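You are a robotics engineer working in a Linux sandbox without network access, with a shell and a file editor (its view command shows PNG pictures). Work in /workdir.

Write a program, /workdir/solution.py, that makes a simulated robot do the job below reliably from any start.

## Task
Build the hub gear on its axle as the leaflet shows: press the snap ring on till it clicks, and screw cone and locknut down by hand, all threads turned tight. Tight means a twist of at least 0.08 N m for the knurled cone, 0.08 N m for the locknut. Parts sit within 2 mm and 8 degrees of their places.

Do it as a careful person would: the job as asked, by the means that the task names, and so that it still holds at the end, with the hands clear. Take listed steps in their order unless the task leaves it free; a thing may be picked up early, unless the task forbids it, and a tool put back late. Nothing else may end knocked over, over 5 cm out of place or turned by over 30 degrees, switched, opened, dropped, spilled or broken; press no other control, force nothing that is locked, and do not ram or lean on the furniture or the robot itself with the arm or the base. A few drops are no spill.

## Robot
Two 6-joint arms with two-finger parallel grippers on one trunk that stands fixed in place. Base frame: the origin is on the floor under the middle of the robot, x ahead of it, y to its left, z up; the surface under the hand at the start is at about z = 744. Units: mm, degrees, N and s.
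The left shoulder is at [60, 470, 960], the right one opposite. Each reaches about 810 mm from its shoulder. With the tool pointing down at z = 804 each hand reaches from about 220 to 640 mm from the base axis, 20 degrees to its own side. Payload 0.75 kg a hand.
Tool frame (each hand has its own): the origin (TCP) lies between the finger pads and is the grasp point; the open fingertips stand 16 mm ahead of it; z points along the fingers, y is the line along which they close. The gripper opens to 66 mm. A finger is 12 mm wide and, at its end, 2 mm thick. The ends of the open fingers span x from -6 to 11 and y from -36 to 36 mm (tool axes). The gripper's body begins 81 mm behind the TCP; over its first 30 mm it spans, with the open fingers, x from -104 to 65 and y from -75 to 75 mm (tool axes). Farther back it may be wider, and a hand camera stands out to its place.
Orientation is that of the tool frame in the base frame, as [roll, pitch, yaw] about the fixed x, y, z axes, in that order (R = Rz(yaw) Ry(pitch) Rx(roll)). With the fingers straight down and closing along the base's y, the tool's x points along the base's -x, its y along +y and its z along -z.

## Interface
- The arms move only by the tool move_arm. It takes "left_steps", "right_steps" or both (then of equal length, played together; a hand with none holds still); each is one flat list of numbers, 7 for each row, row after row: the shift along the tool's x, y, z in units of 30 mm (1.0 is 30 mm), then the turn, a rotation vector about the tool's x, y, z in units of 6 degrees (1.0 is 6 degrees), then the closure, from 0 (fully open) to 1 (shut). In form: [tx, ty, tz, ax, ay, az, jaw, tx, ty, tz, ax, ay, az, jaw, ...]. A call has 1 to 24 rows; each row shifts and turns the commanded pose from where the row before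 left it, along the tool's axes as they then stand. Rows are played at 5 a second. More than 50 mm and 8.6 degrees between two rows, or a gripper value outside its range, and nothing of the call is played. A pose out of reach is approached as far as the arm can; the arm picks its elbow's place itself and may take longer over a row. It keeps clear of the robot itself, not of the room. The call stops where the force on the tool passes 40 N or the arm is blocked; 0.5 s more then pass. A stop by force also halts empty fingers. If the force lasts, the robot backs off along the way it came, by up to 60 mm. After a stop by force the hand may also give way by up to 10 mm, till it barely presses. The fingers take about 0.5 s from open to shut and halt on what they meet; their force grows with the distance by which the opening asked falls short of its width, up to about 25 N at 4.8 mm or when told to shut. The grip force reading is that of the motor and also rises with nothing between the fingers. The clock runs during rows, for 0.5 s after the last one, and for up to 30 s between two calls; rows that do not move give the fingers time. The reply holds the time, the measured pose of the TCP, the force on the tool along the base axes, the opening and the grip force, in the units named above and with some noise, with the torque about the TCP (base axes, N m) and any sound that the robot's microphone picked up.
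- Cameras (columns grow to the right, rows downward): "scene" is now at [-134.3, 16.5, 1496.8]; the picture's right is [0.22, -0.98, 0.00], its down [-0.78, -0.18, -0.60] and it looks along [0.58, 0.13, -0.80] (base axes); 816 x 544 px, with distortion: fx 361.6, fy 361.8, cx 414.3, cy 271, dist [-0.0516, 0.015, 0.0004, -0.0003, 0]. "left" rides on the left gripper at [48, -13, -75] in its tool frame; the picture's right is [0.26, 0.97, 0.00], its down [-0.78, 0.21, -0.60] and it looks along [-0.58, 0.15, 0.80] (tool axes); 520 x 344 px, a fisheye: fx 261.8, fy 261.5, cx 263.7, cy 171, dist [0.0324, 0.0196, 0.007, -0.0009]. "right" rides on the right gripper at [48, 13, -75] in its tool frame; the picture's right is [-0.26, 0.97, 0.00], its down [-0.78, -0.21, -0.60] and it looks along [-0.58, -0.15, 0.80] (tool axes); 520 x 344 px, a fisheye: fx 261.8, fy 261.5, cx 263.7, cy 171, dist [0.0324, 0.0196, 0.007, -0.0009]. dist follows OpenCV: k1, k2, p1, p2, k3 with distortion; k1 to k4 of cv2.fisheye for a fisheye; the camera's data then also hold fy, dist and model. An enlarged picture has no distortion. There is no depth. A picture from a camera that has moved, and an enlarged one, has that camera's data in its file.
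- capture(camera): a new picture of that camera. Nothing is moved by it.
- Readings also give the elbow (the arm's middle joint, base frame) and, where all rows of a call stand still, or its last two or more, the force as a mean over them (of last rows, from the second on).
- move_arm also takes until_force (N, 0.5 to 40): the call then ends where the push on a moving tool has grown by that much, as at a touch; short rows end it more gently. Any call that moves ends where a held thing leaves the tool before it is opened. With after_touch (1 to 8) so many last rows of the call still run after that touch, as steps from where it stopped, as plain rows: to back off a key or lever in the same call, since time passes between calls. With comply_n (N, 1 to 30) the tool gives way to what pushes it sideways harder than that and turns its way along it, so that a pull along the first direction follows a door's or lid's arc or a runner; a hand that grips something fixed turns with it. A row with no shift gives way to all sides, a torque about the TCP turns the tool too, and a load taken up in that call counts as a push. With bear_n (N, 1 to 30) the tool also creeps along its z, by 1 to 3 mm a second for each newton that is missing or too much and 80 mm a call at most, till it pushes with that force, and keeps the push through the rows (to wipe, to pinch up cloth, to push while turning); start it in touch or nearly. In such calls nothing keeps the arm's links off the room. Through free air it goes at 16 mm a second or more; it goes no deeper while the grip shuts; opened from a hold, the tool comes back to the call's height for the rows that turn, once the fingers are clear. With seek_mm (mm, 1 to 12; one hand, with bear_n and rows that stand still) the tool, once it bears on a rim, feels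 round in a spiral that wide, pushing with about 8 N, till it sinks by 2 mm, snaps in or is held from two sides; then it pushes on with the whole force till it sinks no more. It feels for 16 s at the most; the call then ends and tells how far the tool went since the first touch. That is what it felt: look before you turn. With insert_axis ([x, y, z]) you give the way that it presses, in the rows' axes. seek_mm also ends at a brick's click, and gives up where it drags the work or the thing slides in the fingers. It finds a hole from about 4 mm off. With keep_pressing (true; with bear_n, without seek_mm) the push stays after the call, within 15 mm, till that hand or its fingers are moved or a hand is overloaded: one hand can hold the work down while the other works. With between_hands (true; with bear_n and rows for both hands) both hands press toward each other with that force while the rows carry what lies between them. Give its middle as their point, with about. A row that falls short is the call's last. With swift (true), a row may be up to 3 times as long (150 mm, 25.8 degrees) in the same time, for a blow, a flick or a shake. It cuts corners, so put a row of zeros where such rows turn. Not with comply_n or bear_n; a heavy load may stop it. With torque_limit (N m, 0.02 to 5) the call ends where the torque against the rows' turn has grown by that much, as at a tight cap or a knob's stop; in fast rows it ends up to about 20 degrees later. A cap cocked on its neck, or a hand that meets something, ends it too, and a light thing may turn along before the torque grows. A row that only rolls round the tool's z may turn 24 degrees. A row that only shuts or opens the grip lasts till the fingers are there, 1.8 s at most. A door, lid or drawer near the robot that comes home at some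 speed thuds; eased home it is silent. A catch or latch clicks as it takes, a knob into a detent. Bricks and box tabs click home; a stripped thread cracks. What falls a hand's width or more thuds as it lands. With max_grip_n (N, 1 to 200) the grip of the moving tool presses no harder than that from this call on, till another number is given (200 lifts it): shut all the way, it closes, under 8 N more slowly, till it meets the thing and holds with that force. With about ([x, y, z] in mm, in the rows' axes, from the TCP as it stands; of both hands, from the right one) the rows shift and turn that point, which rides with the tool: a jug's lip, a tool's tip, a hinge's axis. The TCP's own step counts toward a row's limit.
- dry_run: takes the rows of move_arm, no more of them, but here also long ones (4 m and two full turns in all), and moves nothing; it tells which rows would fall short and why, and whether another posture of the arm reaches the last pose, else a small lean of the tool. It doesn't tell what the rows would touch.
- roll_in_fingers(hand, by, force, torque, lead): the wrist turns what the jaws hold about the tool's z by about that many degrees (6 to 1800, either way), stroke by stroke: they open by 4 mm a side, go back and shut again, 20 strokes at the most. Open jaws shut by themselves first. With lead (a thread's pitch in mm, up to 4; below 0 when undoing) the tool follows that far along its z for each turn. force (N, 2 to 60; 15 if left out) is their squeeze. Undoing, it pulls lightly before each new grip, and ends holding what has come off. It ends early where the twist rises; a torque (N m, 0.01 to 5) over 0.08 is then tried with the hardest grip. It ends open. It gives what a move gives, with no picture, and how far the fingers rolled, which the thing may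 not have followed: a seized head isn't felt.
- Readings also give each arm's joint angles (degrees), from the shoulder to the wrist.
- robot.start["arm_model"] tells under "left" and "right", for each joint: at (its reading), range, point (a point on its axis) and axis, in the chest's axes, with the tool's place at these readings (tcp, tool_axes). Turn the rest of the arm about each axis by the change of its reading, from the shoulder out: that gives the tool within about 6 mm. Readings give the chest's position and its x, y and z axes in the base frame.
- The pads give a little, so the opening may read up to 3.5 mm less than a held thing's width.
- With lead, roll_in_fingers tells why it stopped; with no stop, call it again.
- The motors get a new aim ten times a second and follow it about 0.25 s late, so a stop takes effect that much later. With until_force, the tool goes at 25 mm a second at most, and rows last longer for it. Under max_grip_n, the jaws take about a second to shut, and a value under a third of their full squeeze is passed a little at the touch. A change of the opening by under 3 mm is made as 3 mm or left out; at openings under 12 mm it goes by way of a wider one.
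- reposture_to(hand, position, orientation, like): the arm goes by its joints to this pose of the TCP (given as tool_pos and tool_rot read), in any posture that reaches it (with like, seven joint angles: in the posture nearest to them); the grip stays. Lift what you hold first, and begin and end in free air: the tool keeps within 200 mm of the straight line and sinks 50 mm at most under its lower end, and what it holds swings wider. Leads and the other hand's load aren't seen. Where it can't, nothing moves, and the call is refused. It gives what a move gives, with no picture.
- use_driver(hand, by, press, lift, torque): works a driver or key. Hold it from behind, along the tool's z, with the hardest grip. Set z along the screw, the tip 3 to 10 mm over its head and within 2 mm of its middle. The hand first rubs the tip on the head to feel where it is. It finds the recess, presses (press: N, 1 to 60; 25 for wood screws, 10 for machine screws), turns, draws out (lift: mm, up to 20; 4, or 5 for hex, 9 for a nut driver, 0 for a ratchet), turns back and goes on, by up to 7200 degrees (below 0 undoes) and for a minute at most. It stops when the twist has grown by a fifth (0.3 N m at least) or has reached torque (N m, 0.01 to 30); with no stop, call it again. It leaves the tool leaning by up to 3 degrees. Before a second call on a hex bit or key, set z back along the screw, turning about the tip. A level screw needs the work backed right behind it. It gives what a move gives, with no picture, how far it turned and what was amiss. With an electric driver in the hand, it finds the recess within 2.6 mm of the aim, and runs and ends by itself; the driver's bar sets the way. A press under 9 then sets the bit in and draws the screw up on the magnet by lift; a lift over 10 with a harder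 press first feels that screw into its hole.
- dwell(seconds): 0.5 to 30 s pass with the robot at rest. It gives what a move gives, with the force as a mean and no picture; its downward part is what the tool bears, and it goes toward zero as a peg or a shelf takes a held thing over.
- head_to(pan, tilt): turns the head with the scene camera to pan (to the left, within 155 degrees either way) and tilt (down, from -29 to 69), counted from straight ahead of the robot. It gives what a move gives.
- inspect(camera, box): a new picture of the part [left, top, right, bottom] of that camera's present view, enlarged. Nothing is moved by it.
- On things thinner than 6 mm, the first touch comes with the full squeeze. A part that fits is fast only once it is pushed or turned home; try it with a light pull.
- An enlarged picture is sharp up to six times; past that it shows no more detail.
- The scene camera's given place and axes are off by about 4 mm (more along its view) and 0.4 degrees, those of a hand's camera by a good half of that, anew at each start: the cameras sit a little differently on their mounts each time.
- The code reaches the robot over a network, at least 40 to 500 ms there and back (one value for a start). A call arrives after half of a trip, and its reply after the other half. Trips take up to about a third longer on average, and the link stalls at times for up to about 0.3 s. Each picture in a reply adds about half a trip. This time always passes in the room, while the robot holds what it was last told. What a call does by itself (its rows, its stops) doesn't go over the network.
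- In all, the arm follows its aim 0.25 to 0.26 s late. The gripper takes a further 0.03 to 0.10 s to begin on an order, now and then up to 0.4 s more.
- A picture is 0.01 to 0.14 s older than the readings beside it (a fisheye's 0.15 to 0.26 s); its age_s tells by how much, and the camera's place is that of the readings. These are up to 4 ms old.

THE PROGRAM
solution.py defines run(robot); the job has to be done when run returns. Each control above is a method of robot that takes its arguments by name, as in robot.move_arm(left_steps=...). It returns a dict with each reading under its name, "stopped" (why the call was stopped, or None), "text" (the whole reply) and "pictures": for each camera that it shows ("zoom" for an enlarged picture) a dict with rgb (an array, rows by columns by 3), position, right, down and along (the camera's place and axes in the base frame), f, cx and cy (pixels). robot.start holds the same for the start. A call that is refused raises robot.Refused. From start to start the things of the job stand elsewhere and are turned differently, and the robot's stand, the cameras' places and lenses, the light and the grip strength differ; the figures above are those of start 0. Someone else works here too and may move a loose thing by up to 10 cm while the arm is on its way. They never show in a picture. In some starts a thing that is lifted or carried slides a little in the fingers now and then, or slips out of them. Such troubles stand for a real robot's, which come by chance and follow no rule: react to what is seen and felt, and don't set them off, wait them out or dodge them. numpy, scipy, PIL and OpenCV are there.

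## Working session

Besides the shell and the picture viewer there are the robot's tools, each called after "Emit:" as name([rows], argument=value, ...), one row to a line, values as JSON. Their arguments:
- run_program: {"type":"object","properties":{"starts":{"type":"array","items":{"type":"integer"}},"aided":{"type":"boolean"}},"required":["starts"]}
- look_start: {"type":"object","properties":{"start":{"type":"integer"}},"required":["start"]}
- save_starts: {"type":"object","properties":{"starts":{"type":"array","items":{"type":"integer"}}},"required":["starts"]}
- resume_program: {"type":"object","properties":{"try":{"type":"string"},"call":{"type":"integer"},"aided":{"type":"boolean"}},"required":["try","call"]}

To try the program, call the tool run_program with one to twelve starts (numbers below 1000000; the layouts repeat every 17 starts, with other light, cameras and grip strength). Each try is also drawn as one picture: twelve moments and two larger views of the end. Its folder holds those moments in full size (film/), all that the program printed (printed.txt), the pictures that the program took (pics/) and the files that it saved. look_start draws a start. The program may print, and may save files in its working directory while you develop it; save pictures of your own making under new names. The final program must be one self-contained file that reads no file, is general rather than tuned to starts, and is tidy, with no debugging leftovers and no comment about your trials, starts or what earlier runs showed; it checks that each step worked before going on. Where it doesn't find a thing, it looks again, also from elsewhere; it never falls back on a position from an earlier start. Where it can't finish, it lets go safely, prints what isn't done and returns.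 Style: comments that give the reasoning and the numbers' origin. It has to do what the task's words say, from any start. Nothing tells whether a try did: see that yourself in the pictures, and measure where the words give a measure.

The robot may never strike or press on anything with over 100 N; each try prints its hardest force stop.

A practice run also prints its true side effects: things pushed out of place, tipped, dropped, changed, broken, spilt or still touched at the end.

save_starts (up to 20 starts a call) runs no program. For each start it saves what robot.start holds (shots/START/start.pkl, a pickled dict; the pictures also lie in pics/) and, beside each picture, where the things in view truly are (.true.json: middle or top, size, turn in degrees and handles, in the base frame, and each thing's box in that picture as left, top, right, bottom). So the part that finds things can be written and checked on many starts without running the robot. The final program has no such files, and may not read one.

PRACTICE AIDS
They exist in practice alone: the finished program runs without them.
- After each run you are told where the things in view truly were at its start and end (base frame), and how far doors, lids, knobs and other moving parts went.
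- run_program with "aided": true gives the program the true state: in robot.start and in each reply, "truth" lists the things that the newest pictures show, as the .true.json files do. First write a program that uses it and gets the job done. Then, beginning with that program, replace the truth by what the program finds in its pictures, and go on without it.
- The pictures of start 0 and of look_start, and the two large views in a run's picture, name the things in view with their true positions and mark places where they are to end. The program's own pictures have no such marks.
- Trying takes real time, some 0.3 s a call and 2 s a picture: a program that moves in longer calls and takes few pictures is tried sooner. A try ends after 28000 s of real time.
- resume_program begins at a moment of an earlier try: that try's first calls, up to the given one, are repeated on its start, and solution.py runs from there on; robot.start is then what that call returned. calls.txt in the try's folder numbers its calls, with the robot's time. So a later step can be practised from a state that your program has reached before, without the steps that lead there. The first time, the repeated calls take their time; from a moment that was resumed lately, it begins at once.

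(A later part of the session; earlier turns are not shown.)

View /workdir/m0.png

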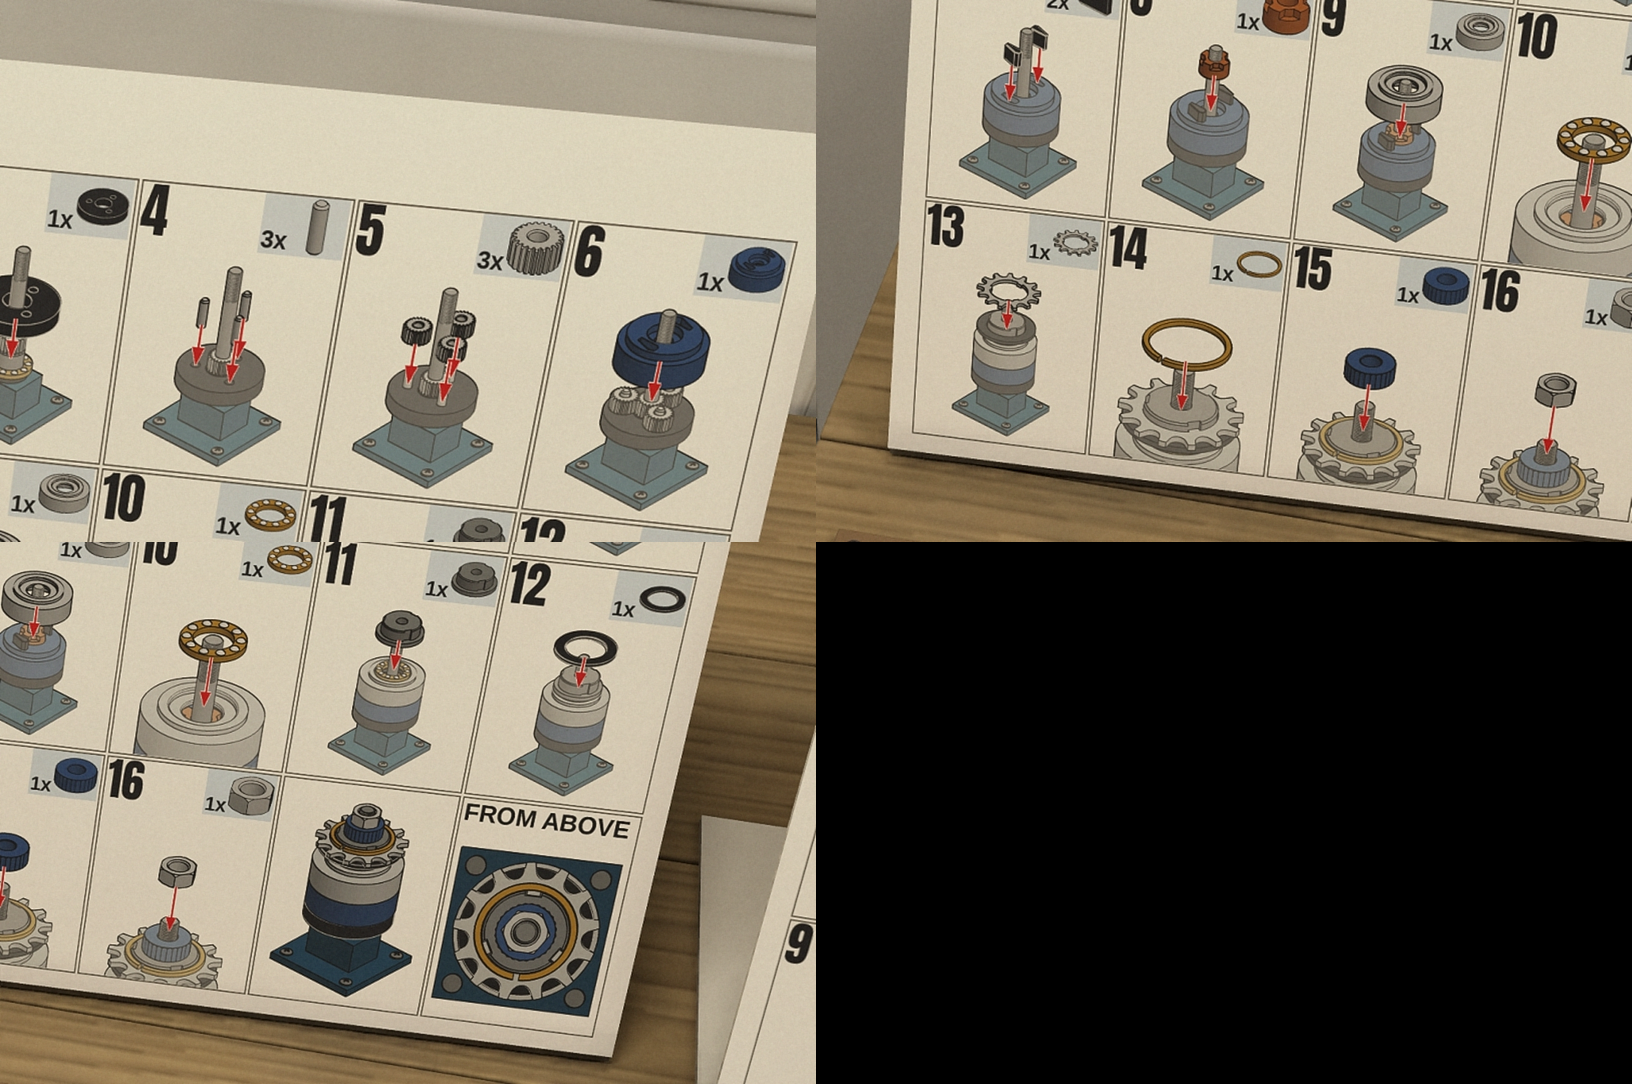

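View /workdir/m1.png

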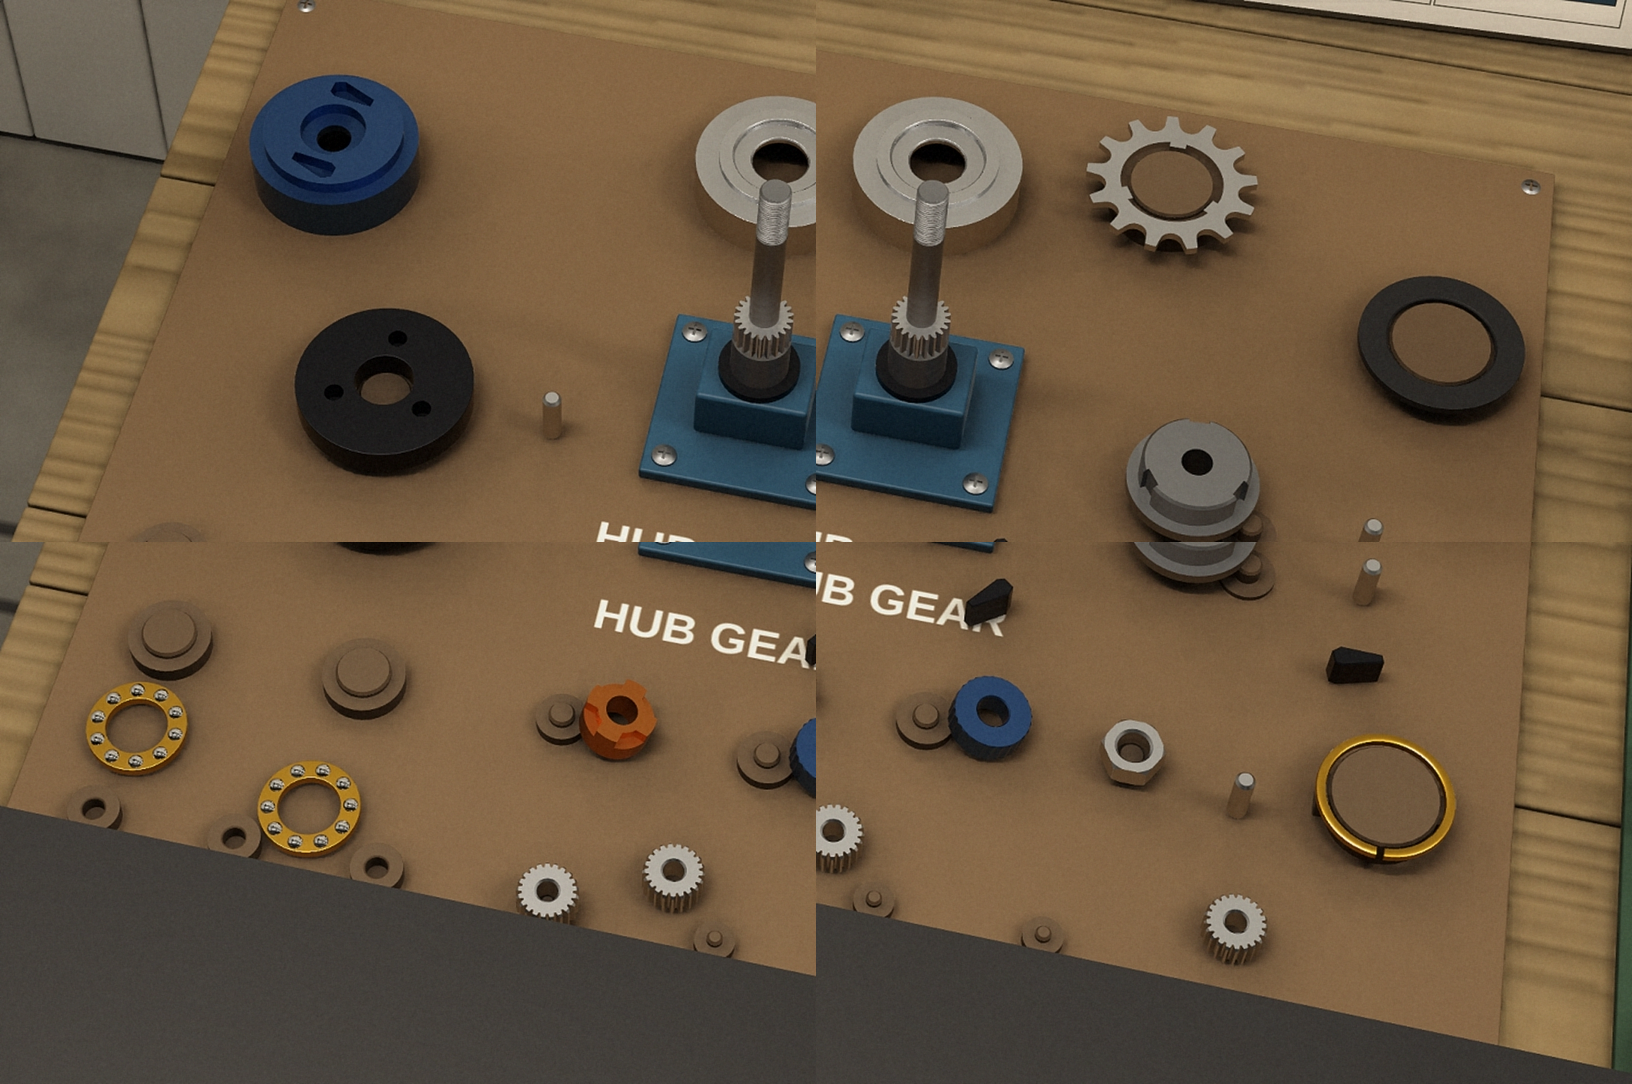

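```bash
cd /workdir; python3 -c "
import json,pickle
for i in range(17):
    t=json.load(open(f'shots/{i}/pics/000_scene.true.json'))['things']
    s=pickle.load(open(f'shots/{i}/start.pkl','rb'))
    print(i,len(t),s['pictures']['scene']['position'],s['head pan, tilt'],s['left_tool_pos'],s['right_tool_pos'], s['chest position'])
    print('   ',' | '.join('%s %d,%d,%d y%d%s'%(x['name'].split()[-1][:4] if x['name'] not in('gear ring','ball ring','dust ring') else x['name'][:4]+'R',*x['centre'],x['yaw'],' T%d'%x['tilt'] if x['tilt'] else '') for x in t))
"
```

```text
0 16 [-134.3   16.5 1496.8] [12.8, 53.3] [389.7, 253.1, 1056.7] [350.0, -33.4, 1011.2] [0.1, 0.0, 960.0]
    cage 253,239,747 y-91 | cage 238,179,747 y-112 | carr 360,188,753 y-90 | pin 277,-48,754 y-105 | gear 222,102,753 y-90 | pin 360,-78,754 y-37 | gear 238,68,749 y-84 | pin 361,133,754 y157 | gear 236,-52,749 y-104 | gearR 452,230,755 y-98 | pawl 327,36,750 y143 | pawl 331,-78,750 y-73 | clut 286,95,752 y-105 T12 | ballR 477,79,753 y-89 | driv 369,-22,755 y-86 | dustR 442,-95,753 y-90
1 16 [-144.1    2.7 1484.4] [2.5, 63.6] [332.7, 120.6, 1012.5] [269.8, -103.0, 1068.6] [-0.1, -0.0, 959.9]
    cage 335,138,753 y-87 | cage 335,75,753 y-90 | carr 410,88,753 y-90 | gear 304,32,749 y-57 | pin 309,-132,754 y-1 | gear 322,-64,749 y-83 | pin 359,-75,754 y149 | gear 286,-57,749 y-100 | gearR 533,96,755 y-89 | pawl 286,-166,750 y-98 | pawl 430,-207,750 y-100 | clut 374,15,750 y-105 | ballR 526,16,753 y100 | driv 426,-158,755 y-89 | dustR 492,-195,753 y-90 | spro 538,-100,755 y-90
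2 16 [-134.5   -7.4 1494.7] [-5.8, 54.9] [339.3, 97.2, 1012.2] [331.7, -254.7, 1112.8] [0.1, 0.2, 960.0]
    cage 362,82,750 y-82 T14 | cage 385,25,753 y-90 | carr 460,38,753 y-90 | pin 402,-127,754 y-14 | gear 332,-55,751 y-113 T19 | pin 426,-94,754 y-158 | gear 322,-98,753 y-90 | pin 479,-157,754 y69 | gear 328,-238,749 y-94 | gearR 561,106,755 y176 | pawl 449,-155,750 y59 | clut 385,-38,754 y-90 | ballR 548,-44,753 y-87 | driv 442,-216,755 y-90 | dustR 542,-245,753 y-90 | spro 588,-150,755 y-90
3 16 [-127.6   -8.8 1504.3] [-6.3, 47.7] [343.0, 84.8, 1011.8] [304.1, -180.4, 1071.6] [-0.1, -0.1, 959.9]
    cage 435,38,753 y-90 | cage 435,-25,753 y-90 | carr 510,-12,753 y-90 | gear 381,-60,749 y-104 | gear 405,-120,749 y-87 | pin 513,-278,754 y53 | gear 377,-186,751 y-97 T17 | gearR 617,31,755 y-104 | pawl 384,-280,750 y45 | clut 450,-74,750 y-101 | ballR 638,-114,753 y-115 | driv 511,-221,755 y-54 | dustR 592,-295,753 y-90 | spro 638,-200,755 y-90 | ring 435,-290,755 y-90 | cone 458,-138,748 y-108
4 16 [-139.3   -4.1 1489. ] [-3.4, 59.5] [320.6, 149.1, 1012.9] [274.2, -89.6, 1085.5] [0.3, -0.0, 959.9]
    cage 285,138,753 y-90 | cage 285,75,753 y-90 | carr 360,88,753 y-90 | pin 274,-106,754 y-51 | gear 235,68,749 y-74 | gear 233,24,749 y-72 | gear 242,-82,749 y-93 | gearR 448,133,755 y-90 | pawl 206,-183,750 y19 | pawl 350,-168,750 y55 | clut 325,30,750 y-76 | ballR 451,-10,753 y-103 | driv 402,-124,755 y-73 | dustR 442,-195,753 y-90 | spro 488,-100,755 y-90 | ring 285,-190,755 y-90
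5 16 [-138.7   -9.5 1490.2] [-7.9, 58.6] [339.2, 98.4, 1036.8] [311.8, -167.8, 1110.8] [-0.1, 0.2, 960.0]
    cage 385,88,753 y-90 | cage 341,28,747 y-87 | carr 460,37,753 y-96 | gear 323,-36,751 y-94 T19 | pin 424,-147,754 y-28 | gear 345,-183,749 y-96 | gear 322,-148,753 y-90 | gearR 541,84,755 y-99 | pawl 477,-233,750 y79 | pawl 536,-148,750 y-147 | clut 377,-20,752 y-86 T11 | ballR 587,-9,753 y23 | driv 477,-159,755 y-102 | dustR 542,-245,753 y-90 | spro 588,-150,755 y-90 | ring 385,-240,755 y-90
6 16 [-141.9   -1.6 1486.4] [-1.5, 61.8] [329.7, 257.9, 1066.4] [339.5, -91.9, 1012.3] [0.1, -0.0, 959.8]
    cage 335,238,753 y-90 | cage 335,175,753 y-90 | carr 410,188,753 y-90 | pin 383,237,754 y-141 | gear 292,143,749 y-97 | pin 346,110,754 y-50 | gear 346,80,749 y-100 | pin 353,140,754 y60 | gear 287,-60,749 y-90 | gearR 503,240,755 y-95 | pawl 390,127,750 y110 | pawl 553,-64,750 y-74 | clut 430,-6,750 y-86 | ballR 516,133,753 y62 | driv 402,-78,755 y-86 | dustR 492,-95,753 y-90
7 16 [-129.5   -4.1 1500.8] [-3.0, 50.2] [311.9, 168.7, 1066.3] [265.1, -115.8, 1084.2] [-0.2, 0.1, 960.0]
    cage 385,138,753 y-90 | cage 385,75,753 y-90 | carr 460,88,753 y-90 | gear 342,50,749 y-68 | gear 418,18,749 y-90 | gear 326,-34,749 y-85 | gearR 555,123,755 y-95 | pawl 339,-179,750 y70 | pawl 535,-82,750 y155 | clut 365,-4,750 y-106 | ballR 595,17,753 y-113 | driv 457,-177,755 y-87 | dustR 542,-195,753 y-90 | spro 588,-100,755 y-90 | ring 385,-190,755 y-90 | cone 452,-121,748 y-81
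8 16 [-140.3    6.  1488.2] [5.2, 60.3] [285.0, 49.5, 1070.3] [295.2, -297.2, 1105.4] [-0.0, -0.0, 960.1]
    cage 335,38,753 y-90 | cage 286,-44,751 y-86 T15 | carr 410,-12,753 y-90 | pin 344,-11,754 y-8 | gear 294,-113,749 y-64 | pin 413,-60,754 y21 | gear 367,-114,749 y-75 | gear 399,-209,749 y-73 | gearR 489,18,755 y-164 | pawl 477,-96,750 y160 | pawl 485,-180,750 y-99 | clut 332,-69,752 y-79 T11 | ballR 536,-80,753 y-91 | driv 418,-275,755 y-72 | dustR 492,-295,753 y-90 | spro 538,-200,755 y-90
9 16 [-132.7  -35.1 1508.1] [-25.3, 45.1] [282.3, 65.3, 1059.3] [296.6, -193.2, 1133.0] [0.2, -0.0, 960.1]
    cage 385,38,753 y-90 | cage 385,-25,753 y-90 | carr 460,-12,753 y-90 | pin 413,-161,754 y153 | gear 333,-64,749 y-104 | pin 438,-180,754 y-46 | gear 333,-152,751 y-98 T19 | gear 322,-198,753 y-90 | gearR 545,-27,755 y96 | pawl 332,-282,750 y-100 | clut 385,-88,754 y-90 | ballR 580,-109,753 y-1 | driv 447,-250,756 y-93 T9 | dustR 542,-295,753 y-90 | spro 588,-200,755 y-90 | ring 385,-290,755 y-90
10 16 [-140.7  -16.8 1489.6] [-14.3, 59.1] [288.2, 13.3, 1036.9] [375.4, -371.7, 1058.1] [0.1, -0.0, 960.0]
    cage 335,38,753 y-90 | cage 335,-25,753 y-90 | carr 410,-12,753 y-90 | pin 371,-58,754 y-55 | gear 272,-98,753 y-90 | pin 423,-80,754 y102 | gear 300,-154,749 y-69 | pin 488,-201,754 y35 | gear 284,-262,749 y-96 | gearR 491,28,755 y-98 | pawl 481,-231,750 y83 | pawl 353,-179,750 y-128 | clut 367,-94,750 y-94 | ballR 520,-96,753 y23 | driv 414,-209,755 y-80 | dustR 492,-295,753 y-90
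11 16 [-143.5  -25.3 1489.7] [-21.7, 59.0] [275.6, 88.5, 1069.4] [298.2, -190.3, 1120.4] [-0.0, 0.1, 959.9]
    cage 385,88,753 y-90 | cage 385,25,753 y-90 | carr 460,38,753 y-90 | gear 347,-53,749 y-71 | gear 347,-189,749 y-92 | gear 322,-148,753 y-90 | gearR 536,63,755 y-176 | pawl 525,-143,750 y-105 | pawl 429,-247,750 y96 | clut 413,-58,750 y-96 | ballR 575,-63,753 y-80 | driv 474,-210,755 y-84 | dustR 542,-245,753 y-90 | spro 588,-150,755 y-90 | ring 385,-240,755 y-90 | cone 432,-141,748 y-93
12 16 [-141.1    8.7 1487.7] [7.5, 60.6] [347.5, 61.5, 1012.1] [425.0, -410.4, 1081.1] [-0.0, 0.0, 960.1]
    cage 385,38,753 y-90 | cage 385,-25,753 y-90 | carr 460,-12,753 y-90 | pin 430,-221,754 y88 | gear 331,-115,749 y-95 | pin 347,-13,754 y-49 | gear 326,-164,749 y-86 | pin 467,-226,754 y-50 | gear 341,-237,749 y-82 | gearR 573,-20,755 y115 | pawl 420,-151,750 y-57 | pawl 415,-186,750 y104 | clut 385,-88,754 y-90 | ballR 573,-103,753 y88 | driv 461,-273,755 y-76 | dustR 542,-295,753 y-90
13 16 [-138.1   26.4 1495.7] [20.9, 54.1] [372.3, 189.0, 1013.5] [311.6, -166.4, 1084.3] [0.1, 0.0, 960.0]
    cage 285,138,753 y-90 | cage 285,75,753 y-90 | carr 360,88,753 y-90 | pin 446,41,754 y-82 | gear 246,21,749 y-88 | gear 328,-126,749 y-77 | pin 417,-129,754 y-25 | gear 249,-83,749 y-75 | gearR 457,98,755 y108 | pawl 252,-39,750 y111 | pawl 296,-97,750 y63 | clut 290,33,750 y-96 | ballR 485,-15,753 y-164 | driv 373,-180,755 y-90 | dustR 442,-195,753 y-90 | spro 488,-100,755 y-90
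14 16 [-134.7   26.4 1500. ] [20.1, 50.9] [296.9, 194.1, 1105.7] [349.2, -37.5, 1010.9] [0.1, 0.1, 960.2]
    cage 335,238,753 y-90 | cage 335,175,753 y-90 | carr 410,188,753 y-90 | pin 335,207,754 y7 | gear 288,105,749 y-102 | pin 281,165,754 y8 | gear 301,38,749 y-88 | pin 426,132,754 y100 | gear 288,-5,749 y-104 | gearR 506,215,755 y-100 | pawl 453,130,750 y-54 | pawl 465,-48,750 y172 | clut 344,130,750 y-86 | ballR 524,110,753 y-30 | driv 429,2,755 y-91 | dustR 492,-95,753 y-90
15 16 [-142.   -22.1 1489.9] [-18.8, 58.8] [276.0, 86.6, 1054.9] [315.7, -158.8, 1045.3] [0.0, 0.0, 960.0]
    cage 335,138,753 y-90 | cage 286,95,751 y-91 T15 | carr 410,88,753 y-90 | gear 294,31,749 y-96 | pin 277,-56,754 y-159 | gear 283,-169,749 y-103 | gear 272,-98,753 y-90 | gearR 535,118,755 y-97 | pawl 284,-4,750 y-107 | pawl 388,-209,750 y-127 | clut 375,30,750 y-90 | ballR 521,-14,753 y102 | driv 421,-117,755 y-66 | dustR 492,-195,753 y-96 | spro 538,-100,755 y-90 | ring 335,-190,755 y-90
16 16 [-127.2  -13.3 1506.1] [-9.5, 46.5] [274.6, 91.6, 1077.9] [271.4, -98.3, 1075.6] [0.1, 0.1, 959.9]
    cage 335,138,753 y-90 | cage 335,75,753 y-90 | carr 410,88,753 y-90 | gear 277,33,749 y-98 | pin 272,98,754 y-90 | gear 295,-133,749 y-113 | gear 284,-78,749 y-91 | gearR 514,140,755 y-89 | pawl 470,36,750 y125 | pawl 327,-104,750 y-108 | clut 316,14,750 y-96 | ballR 541,7,753 y117 | driv 466,-111,755 y-82 | dustR 492,-195,753 y-90 | spro 538,-100,755 y-90 | ring 335,-190,755 y-90
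```

```bash
cd /workdir; mkdir -p dev; cat > solution.py <<'E'
import numpy as np, cv2, time, pickle
from scipy.spatial.transform import Rotation as Ro
def show(r,h,tag=''):
    print(tag,'t',r['time_s'],r[h+'_tool_pos'],r[h+'_tool_rot'],r[h+'_ft_force'],r[h+'_joint angles'],r['stopped'],list(r['pictures'].keys()),'real %.1f'%(time.time()-T0))
def run(robot):
    global T0
    T0=time.time()
    r=robot.reposture_to(hand='left',position=[350,400,1011],orientation=[180,0,180]); show(r,'left')
    r=robot.reposture_to(hand='right',position=[400,60,930],orientation=[180,0,180]); show(r,'right')
    r=robot.capture(camera='right'); print(r.keys(), 'real %.1f'%(time.time()-T0))
    r=robot.move_arm(right_steps=[0,0,0,0,0,0,0]); show(r,'right','zero'); print(r['text'])
    r=robot.move_arm(right_steps=[0,0,0,0,0,0,0]); show(r,'right','zero')
    for ax in range(3):
        for sg in (1,-1):
            for k in range(8):
                st=[0]*7; st[ax]=sg*1/30
                r=robot.move_arm(right_steps=st); show(r,'right',f'ax{ax} {sg}')
    r=robot.capture(camera='right'); print('real %.1f'%(time.time()-T0))
    r=robot.inspect(camera='right',box=[130,0,390,172]); print('real %.1f'%(time.time()-T0))
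    r=robot.move_arm(right_steps=[0,0,0,0,0,0,1]); show(r,'right','shut')
    r=robot.capture(camera='right'); print('real %.1f'%(time.time()-T0))
    r=robot.inspect(camera='right',box=[200,80,330,166]); print('real %.1f'%(time.time()-T0))
    r=robot.capture(camera='scene'); print('real %.1f'%(time.time()-T0))
    print(robot.dry_run(right_steps=[0,0,3,0,0,0,1]))
E
```

```text
(no output)
```

Emit:
run_program(starts=[0])

```text
start 0: the program crashed; ended at 1 s after 2 calls; force stops 0; side effects: none; picture: runs/003_start0/film.png
truly, at the start (base frame, mm): ball cage middle [253.0, 239.0, 747.0], turned -91.0 degrees; ball cage middle [238.0, 179.0, 747.0], turned -112.0 degrees; planet carrier middle [360.0, 188.0, 753.0], turned -90.0 degrees; planet pin middle [277.0, -48.0, 754.0], turned -105.0 degrees; planet gear middle [222.0, 102.0, 753.0], turned -90.0 degrees; planet pin middle [360.0, -78.0, 754.0], turned -37.0 degrees; planet gear middle [238.0, 68.0, 749.0], turned -84.0 degrees; planet pin middle [361.0, 133.0, 754.0], turned 157.0 degrees; planet gear middle [236.0, -52.0, 749.0], turned -104.0 degrees; gear ring middle [452.0, 230.0, 755.0], turned -98.0 degrees; pawl middle [327.0, 36.0, 750.0], turned 143.0 degrees; pawl middle [331.0, -78.0, 750.0], turned -73.0 degrees; bronze clutch middle [286.0, 95.0, 752.0], turned -105.0 degrees; ball ring middle [477.0, 79.0, 753.0], turned -89.0 degrees; sprocket driver middle [369.0, -22.0, 755.0], turned -86.0 degrees; dust ring middle [442.0, -95.0, 753.0], turned -90.0 degrees
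truly, at the end (base frame, mm): ball cage middle [253.0, 239.0, 747.0], turned -91.0 degrees; ball cage middle [238.0, 179.0, 747.0], turned -112.0 degrees; planet carrier middle [360.0, 188.0, 753.0], turned -90.0 degrees; planet pin middle [277.0, -48.0, 754.0], turned -105.0 degrees; planet gear middle [222.0, 102.0, 753.0], turned -90.0 degrees; planet pin middle [360.0, -78.0, 754.0], turned -37.0 degrees; planet gear middle [238.0, 68.0, 749.0], turned -84.0 degrees; planet pin middle [361.0, 133.0, 754.0], turned 157.0 degrees; planet gear middle [236.0, -52.0, 749.0], turned -104.0 degrees; gear ring middle [452.0, 230.0, 755.0], turned -98.0 degrees; pawl middle [327.0, 36.0, 750.0], turned 143.0 degrees; pawl middle [331.0, -78.0, 750.0], turned -73.0 degrees; bronze clutch middle [286.0, 95.0, 752.0], turned -105.0 degrees; ball ring middle [477.0, 79.0, 753.0], turned -89.0 degrees; sprocket driver middle [369.0, -22.0, 755.0], turned -86.0 degrees; dust ring middle [442.0, -95.0, 753.0], turned -90.0 degrees
 t 1.4 [350.4, 398.5, 1005.2] [179.8, -1.0, 179.9] [4.0, -1.8, 1.6] [13.8, -9.6, 0.0, 111.2, 0.1, 79.4, 13.7] None [] real 0.4
Traceback (most recent call last):
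  File "solution.py", line 9, in run
    r=robot.reposture_to(hand='right',position=[400,60,930],orientation=[180,0,180]); show(r,'right')
Refused: it found no way there; nothing moved
```

```bash
cd /workdir; d=$(ls -d runs/* | tail -1); cat $d/printed.txt; ls $d/pics
```

```text
 t 1.4 [350.4, 398.5, 1005.2] [179.8, -1.0, 179.9] [4.0, -1.8, 1.6] [13.8, -9.6, 0.0, 111.2, 0.1, 79.4, 13.7] None [] real 0.4
Traceback (most recent call last):
  File "solution.py", line 9, in run
    r=robot.reposture_to(hand='right',position=[400,60,930],orientation=[180,0,180]); show(r,'right')
Refused: it found no way there; nothing moved
000_left.json
000_left.png
000_right.json
000_right.png
000_scene.json
000_scene.png
```

```bash
cd /workdir; cat > dev/kin.py <<'E'
import numpy as np
from scipy.spatial.transform import Rotation as Ro
D=np.pi/180
def Rx(a): c,s=np.cos(a*D),np.sin(a*D); return np.array([[1,0,0],[0,c,-s],[0,s,c]])
def Ry(a): c,s=np.cos(a*D),np.sin(a*D); return np.array([[c,0,s],[0,1,0],[-s,0,c]])
def Rz(a): c,s=np.cos(a*D),np.sin(a*D); return np.array([[c,-s,0],[s,c,0],[0,0,1]])
def rpy2R(r): return Rz(r[2])@Ry(r[1])@Rx(r[0])
def R2rpy(R): return Ro.from_matrix(R).as_euler('xyz',degrees=True)
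def rv(R): return Ro.from_matrix(R).as_rotvec()/D
def Rv(v): return Ro.from_rotvec(np.asarray(v,float)*D).as_matrix()
L1,OFF,L2,L3=305.85,11.228,300.0,199.8
SH={'left':np.array([60,470,960.]),'right':np.array([60,-470,960.])}
SG={'left':-1,'right':1}
def fk(h,q):
    s=SG[h]
    A=Rz(s*q[0]); p=SH[h]+A@Ry(q[1]+OFF)@[0,0,L1]
    B=A@Ry(q[1]+q[2]); p=p+B@[0,0,L2]
    C=B@Rz(s*q[3])@Ry(q[4])@Rz(s*q[5])
    return p+C@[0,0,L3],C
def ik(h,p,R,flip=False):
    s=SG[h]
    w=p-R[:,2]*L3-SH[h]
    az=np.arctan2(w[1],w[0])/D; r=np.hypot(w[0],w[1]); d=np.hypot(r,w[2])
    c=(d*d-L1*L1-L2*L2)/(2*L1*L2)
    if c>1: return None
    e=np.arccos(c)/D
    a=np.arctan2(r,w[2])/D-np.arctan2(L2*np.sin(e*D),L1+L2*c)/D
    B=Rz(az)@Ry(a+e); M=B.T@R
    b=np.arccos(np.clip(M[2,2],-1,1))/D
    q4=np.arctan2(M[1,2],M[0,2])/D; q6=np.arctan2(M[2,1],-M[2,0])/D
    if flip: b=-b; q4=(q4+360)%360-180; q6=(q6+360)%360-180
    return np.array([s*az,a-OFF,e+OFF,s*q4,b,s*q6])
E
python3 -c "
import sys; sys.path.insert(0,'dev')
from kin import *
import pickle
for i in range(0,17,4):
    s=pickle.load(open(f'shots/{i}/start.pkl','rb'))
    for h in SH:
        m=s['arm_model'][h]; q=np.delete(m['at'],2)
        p,R=fk(h,q); print(h,q,np.round(p-np.array(m['tcp'])-[0,0,960],2),np.round(rv(R.T@rpy2R(s[h+'_tool_rot'])),2), np.round(ik(h,np.array(s[h+'_tool_pos']),rpy2R(s[h+'_tool_rot']))-q,2))
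        pc=s['pictures'][h]; Rt=np.array(m['tool_axes']).T
        print('    ',np.round(Rt.T@(pc['position']-s[h+'_tool_pos']),1),np.round(Rt.T@pc['along'],4),np.round(Rt.T@pc['right'],4),pc['f'],pc['cx'],pc['cy'],pc['dist'])
"

```

```text
left [3.329e+01 7.700e+00 8.094e+01 2.000e-02 9.264e+01 3.313e+01] [-0.04  0.02 -0.02] [-0.02 -0.08 -0.06] [ 0.07 -0.04  0.06 -0.06 -0.07  0.12]
     [ 47.7 -12.5 -74.6] [-0.5753  0.1539  0.8034] [ 0.2568  0.9665 -0.0013] 261.8 263.7 171.0 [ 0.0324  0.0196  0.007  -0.0009]
right [5.6390e+01 3.8550e+01 4.1220e+01 9.0000e-02 1.0161e+02 5.5840e+01] [-0.03 -0.07 -0.06] [ 0.01 -0.05  0.06] [-0.    0.05 -0.13 -0.04  0.05  0.05]
     [ 47.9  13.4 -75.6] [-0.5759 -0.1514  0.8034] [-2.553e-01  9.669e-01 -9.000e-04] 261.8 263.7 171.0 [ 0.0324  0.0196  0.007  -0.0009]
left [50.96 11.81 83.72  0.   85.85 50.66] [-0.06  0.04 -0.1 ] [-0.03 -0.07 -0.09] [-0.   -0.04  0.03 -0.08 -0.02  0.1 ]
     [ 47.5 -12.2 -74.7] [-0.5776  0.1524  0.802 ] [0.2567 0.9664 0.0013] 261.8 263.7 171.0 [ 0.0324  0.0196  0.007  -0.0009]
right [ 6.0650e+01  1.7160e+01  6.2070e+01 -7.0000e-02  1.0185e+02  6.0250e+01] [-0.11  0.04 -0.03] [ 0.03 -0.08 -0.02] [ 0.03  0.04 -0.09 -0.08  0.03  0.  ]
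     [ 47.4  11.9 -75.5] [-0.5777 -0.153   0.8017] [-2.549e-01  9.670e-01  9.000e-04] 261.8 263.7 171.0 [ 0.0324  0.0196  0.007  -0.0009]
left [6.1810e+01 2.7120e+01 4.9390e+01 9.0000e-02 1.0481e+02 6.1510e+01] [-0.09 -0.06 -0.1 ] [ 0.02 -0.01 -0.02] [ 0.    0.   -0.05  0.    0.02  0.02]
     [ 47.9 -12.3 -74.6] [-0.5761  0.1521  0.8031] [2.561e-01 9.667e-01 4.000e-04] 261.8 263.7 171.0 [ 0.0324  0.0196  0.007  -0.0009]
right [ 3.633e+01 -1.157e+01  9.406e+01 -6.000e-02  9.860e+01  3.615e+01] [ 0.    0.01 -0.11] [ 0.01 -0.04  0.07] [ 0.04 -0.01 -0.01 -0.03 -0.01  0.1 ]
     [ 46.6  12.8 -75.9] [-0.5758 -0.1535  0.8029] [-0.256   0.9667  0.0012] 261.8 263.7 171.0 [ 0.0324  0.0196  0.007  -0.0009]
left [5.482e+01 3.091e+01 5.437e+01 8.000e-02 9.609e+01 5.456e+01] [-0.1   0.05 -0.06] [-0.03 -0.06 -0.06] [ 0.04  0.03 -0.12 -0.06  0.08  0.09]
     [ 47.6 -12.  -74.5] [-0.5759  0.1524  0.8032] [2.564e-01 9.666e-01 3.000e-04] 261.8 263.7 171.0 [ 0.0324  0.0196  0.007  -0.0009]
right [ 9.32  3.   82.39 -0.1  95.9   9.21] [-0.12 -0.07 -0.07] [-0.   -0.06 -0.  ] [ 0.01 -0.01 -0.04 -0.   -0.01  0.01]
     [ 46.9  12.  -75.9] [-0.5759 -0.153   0.8031] [-2.559e-01  9.667e-01  8.000e-04] 261.8 263.7 171.0 [ 0.0324  0.0196  0.007  -0.0009]
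left [6.0420e+01 1.6730e+01 6.4160e+01 7.0000e-02 1.0039e+02 6.0100e+01] [-0.11 -0.05 -0.1 ] [-0.02  0.   -0.03] [-0.01 -0.01  0.02 -0.01  0.02  0.02]
     [ 46.9 -12.5 -75. ] [-0.5758  0.153   0.8031] [2.570e-01 9.663e-01 1.000e-04] 261.8 263.7 171.0 [ 0.0324  0.0196  0.007  -0.0009]
right [6.036e+01 1.496e+01 6.719e+01 4.000e-02 9.915e+01 5.996e+01] [-0.13  0.05 -0.02] [-0.01 -0.08  0.1 ] [ 0.02 -0.04  0.08 -0.07 -0.08  0.11]
     [ 47.7  11.8 -75.7] [-0.5758 -0.1526  0.8032] [-2.553e-01  9.669e-01  6.000e-04] 261.8 263.7 171.0 [ 0.0324  0.0196  0.007  -0.0009]
```

```bash
cd /workdir; cat > solution.py <<'E'
import sys, os; sys.path.insert(0,'/workdir/dev')
import numpy as np, cv2, time, pickle
from kin import *
def show(r,h,tag=''):
    print(tag,'t',r['time_s'],r[h+'_tool_pos'],r[h+'_tool_rot'],r[h+'_ft_force'],np.round(ik(h,np.array(r[h+'_tool_pos']),rpy2R(r[h+'_tool_rot'])),2),r['stopped'],list(r['pictures'].keys()),'real %.1f'%(time.time()-T0))
def run(robot):
    global T0
    np.set_printoptions(suppress=True)
    T0=time.time(); print(os.getcwd())
    r=robot.reposture_to(hand='right',position=[350,-330,1011],orientation=[180,0,180]); show(r,'right')
    r=robot.reposture_to(hand='left',position=[370,100,920],orientation=[180,0,180]); show(r,'left')
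    r=robot.capture(camera='left'); print(r.keys(), 'real %.1f'%(time.time()-T0))
    r=robot.move_arm(left_steps=[0,0,0,0,0,0,0]); show(r,'left','zero'); print(r['text'])
    r=robot.move_arm(left_steps=[0,0,0,0,0,0,0]); show(r,'left','zero')
    for ax in range(3):
        for sg in (-1,1):
            for k in range(8):
                st=[0]*7; st[ax]=sg*1/30
                r=robot.move_arm(left_steps=st); show(r,'left',f'ax{ax} {sg}')
    r=robot.capture(camera='left'); print('real %.1f'%(time.time()-T0))
    r=robot.inspect(camera='left',box=[130,0,390,172]); print('real %.1f'%(time.time()-T0))
    r=robot.move_arm(left_steps=[0,0,0,0,0,0,1]); show(r,'left','shut')
    r=robot.capture(camera='left'); print('real %.1f'%(time.time()-T0))
    r=robot.inspect(camera='left',box=[200,80,330,166]); print('real %.1f'%(time.time()-T0))
    r=robot.capture(camera='scene'); print('real %.1f'%(time.time()-T0))
    print(robot.dry_run(left_steps=[0,0,3,0,0,0,1]))
E
```

```text
(no output)
```

Emit:
run_program(starts=[0])

```text
start 0: the program ran to its end; ended at 44 s after 60 calls; force stops 0; side effects: none; picture: runs/004_start0/film.png
truly, at the start (base frame, mm): ball cage middle [253.0, 239.0, 747.0], turned -91.0 degrees; ball cage middle [238.0, 179.0, 747.0], turned -112.0 degrees; planet carrier middle [360.0, 188.0, 753.0], turned -90.0 degrees; planet pin middle [277.0, -48.0, 754.0], turned -105.0 degrees; planet gear middle [222.0, 102.0, 753.0], turned -90.0 degrees; planet pin middle [360.0, -78.0, 754.0], turned -37.0 degrees; planet gear middle [238.0, 68.0, 749.0], turned -84.0 degrees; planet pin middle [361.0, 133.0, 754.0], turned 157.0 degrees; planet gear middle [236.0, -52.0, 749.0], turned -104.0 degrees; gear ring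 middle [452.0, 230.0, 755.0], turned -98.0 degrees; pawl middle [327.0, 36.0, 750.0], turned 143.0 degrees; pawl middle [331.0, -78.0, 750.0], turned -73.0 degrees; bronze clutch middle [286.0, 95.0, 752.0], turned -105.0 degrees; ball ring middle [477.0, 79.0, 753.0], turned -89.0 degrees; sprocket driver middle [369.0, -22.0, 755.0], turned -86.0 degrees; dust ring middle [442.0, -95.0, 753.0], turned -90.0 degrees
truly, at the end (base frame, mm): ball cage middle [253.0, 239.0, 747.0], turned -91.0 degrees; ball cage middle [238.0, 179.0, 747.0], turned -112.0 degrees; planet carrier middle [360.0, 188.0, 753.0], turned -90.0 degrees; planet pin middle [277.0, -48.0, 754.0], turned -105.0 degrees; planet gear middle [222.0, 102.0, 753.0], turned -90.0 degrees; planet pin middle [360.0, -78.0, 754.0], turned -37.0 degrees; planet gear middle [238.0, 68.0, 749.0], turned -84.0 degrees; planet pin middle [361.0, 133.0, 754.0], turned 157.0 degrees; planet gear middle [236.0, -52.0, 749.0], turned -104.0 degrees; gear ring middle [452.0, 230.0, 755.0], turned -98.0 degrees; pawl middle [327.0, 36.0, 750.0], turned 143.0 degrees; pawl middle [331.0, -78.0, 750.0], turned -73.0 degrees; bronze clutch middle [286.0, 95.0, 752.0], turned -105.0 degrees; ball ring middle [477.0, 79.0, 753.0], turned -89.0 degrees; sprocket driver middle [369.0, -22.0, 755.0], turned -86.0 degrees; dust ring middle [442.0, -95.0, 753.0], turned -90.0 degrees
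] real 10.4
ax1 1 t 29.7 [367.2, 99.4, 906.1] [178.7, -1.0, 179.9] [3.5, -4.2, -0.1] [50.37 29.52 77.12 -0.06 75.   50.28] None [] real 10.6
ax2 -1 t 30.5 [367.2, 99.5, 906.1] [178.7, -1.0, 179.9] [2.9, -4.1, -0.8] [50.36 29.51 77.14 -0.06 74.99 50.27] None [] real 10.8
ax2 -1 t 31.3 [366.7, 100.0, 906.1] [178.6, -1.1, 179.9] [3.3, -3.7, -0.7] [50.36 29.46 77.21 -0.05 75.1  50.26] None [] real 11.0
ax2 -1 t 32.0 [366.5, 100.4, 906.2] [178.5, -1.1, 179.9] [4.6, -4.2, -0.4] [50.38 29.43 77.26 -0.12 75.17 50.3 ] None [] real 11.2
ax2 -1 t 32.8 [366.0, 101.3, 906.3] [178.3, -1.3, 179.9] [1.3, -2.1, -1.3] [50.35 29.42 77.26 -0.09 75.46 50.25] None [] real 11.5
ax2 -1 t 33.6 [366.1, 101.3, 906.5] [178.3, -1.3, 179.9] [0.6, -1.6, -2.1] [50.34 29.42 77.22 -0.09 75.5  50.24] None [] real 12.0
ax2 -1 t 34.4 [365.7, 101.8, 906.7] [178.2, -1.4, 179.9] [0.6, -1.6, -1.7] [50.33 29.38 77.25 -0.08 75.65 50.23] None [] real 12.2
ax2 -1 t 35.1 [365.4, 102.5, 907.1] [178.1, -1.5, 179.9] [0.8, -1.1, -2.0] [50.3  29.31 77.3  -0.07 75.82 50.19] None [] real 12.4
ax2 -1 t 35.9 [365.3, 102.6, 907.7] [178.1, -1.5, 179.9] [0.9, -1.1, -2.2] [50.3  29.24 77.28 -0.07 75.89 50.19] None [] real 12.6
ax2 1 t 36.7 [365.4, 102.7, 907.9] [178.1, -1.5, 179.9] [1.7, -1.9, -1.1] [50.28 29.23 77.27 -0.07 75.92 50.18] None [] real 12.8
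ax2 1 t 37.5 [365.5, 102.6, 908.1] [178.2, -1.5, 179.9] [1.3, -2.3, -0.8] [50.26 29.19 77.29 -0.   75.86 50.13] None [] real 13.0
ax2 1 t 38.2 [365.8, 102.3, 908.2] [178.3, -1.4, 179.9] [2.1, -2.3, -0.7] [50.26 29.17 77.3  -0.02 75.73 50.14] None [] real 13.1
ax2 1 t 39.0 [366.1, 102.1, 908.4] [178.3, -1.3, 179.9] [0.3, -1.1, -1.9] [50.28 29.19 77.24 -0.09 75.72 50.18] None [] real 13.6
ax2 1 t 39.8 [367.0, 101.1, 908.4] [178.6, -1.1, 179.9] [1.3, -2.8, -0.3] [50.25 29.2  77.2  -0.05 75.38 50.16] None [] real 13.8
ax2 1 t 40.6 [367.1, 101.1, 908.4] [178.6, -1.1, 179.9] [2.6, -3.6, 0.4] [50.25 29.21 77.18 -0.05 75.39 50.15] None [] real 14.0
ax2 1 t 41.3 [367.4, 100.7, 908.4] [178.8, -1.0, 179.9] [2.3, -3.8, -0.6] [50.23 29.16 77.26 -0.   75.14 50.12] None [] real 14.2
ax2 1 t 42.1 [367.7, 100.6, 908.4] [178.8, -0.9, 179.9] [2.2, -3.0, 0.2] [50.24 29.17 77.25 -0.08 75.08 50.15] None [] real 14.4
real 15.2
real 16.2
shut t 43.5 [367.2, 101.0, 908.1] [178.8, -1.0, 179.9] [2.2, -3.4, 0.1] [50.22 29.11 77.41 -0.   75.04 50.11] None [] real 16.5
real 17.6
real 18.4
real 19.4
{'stopped': None, 'text': 'every row is in reach', 'every row is in reach': '', 'pictures': {}}
```

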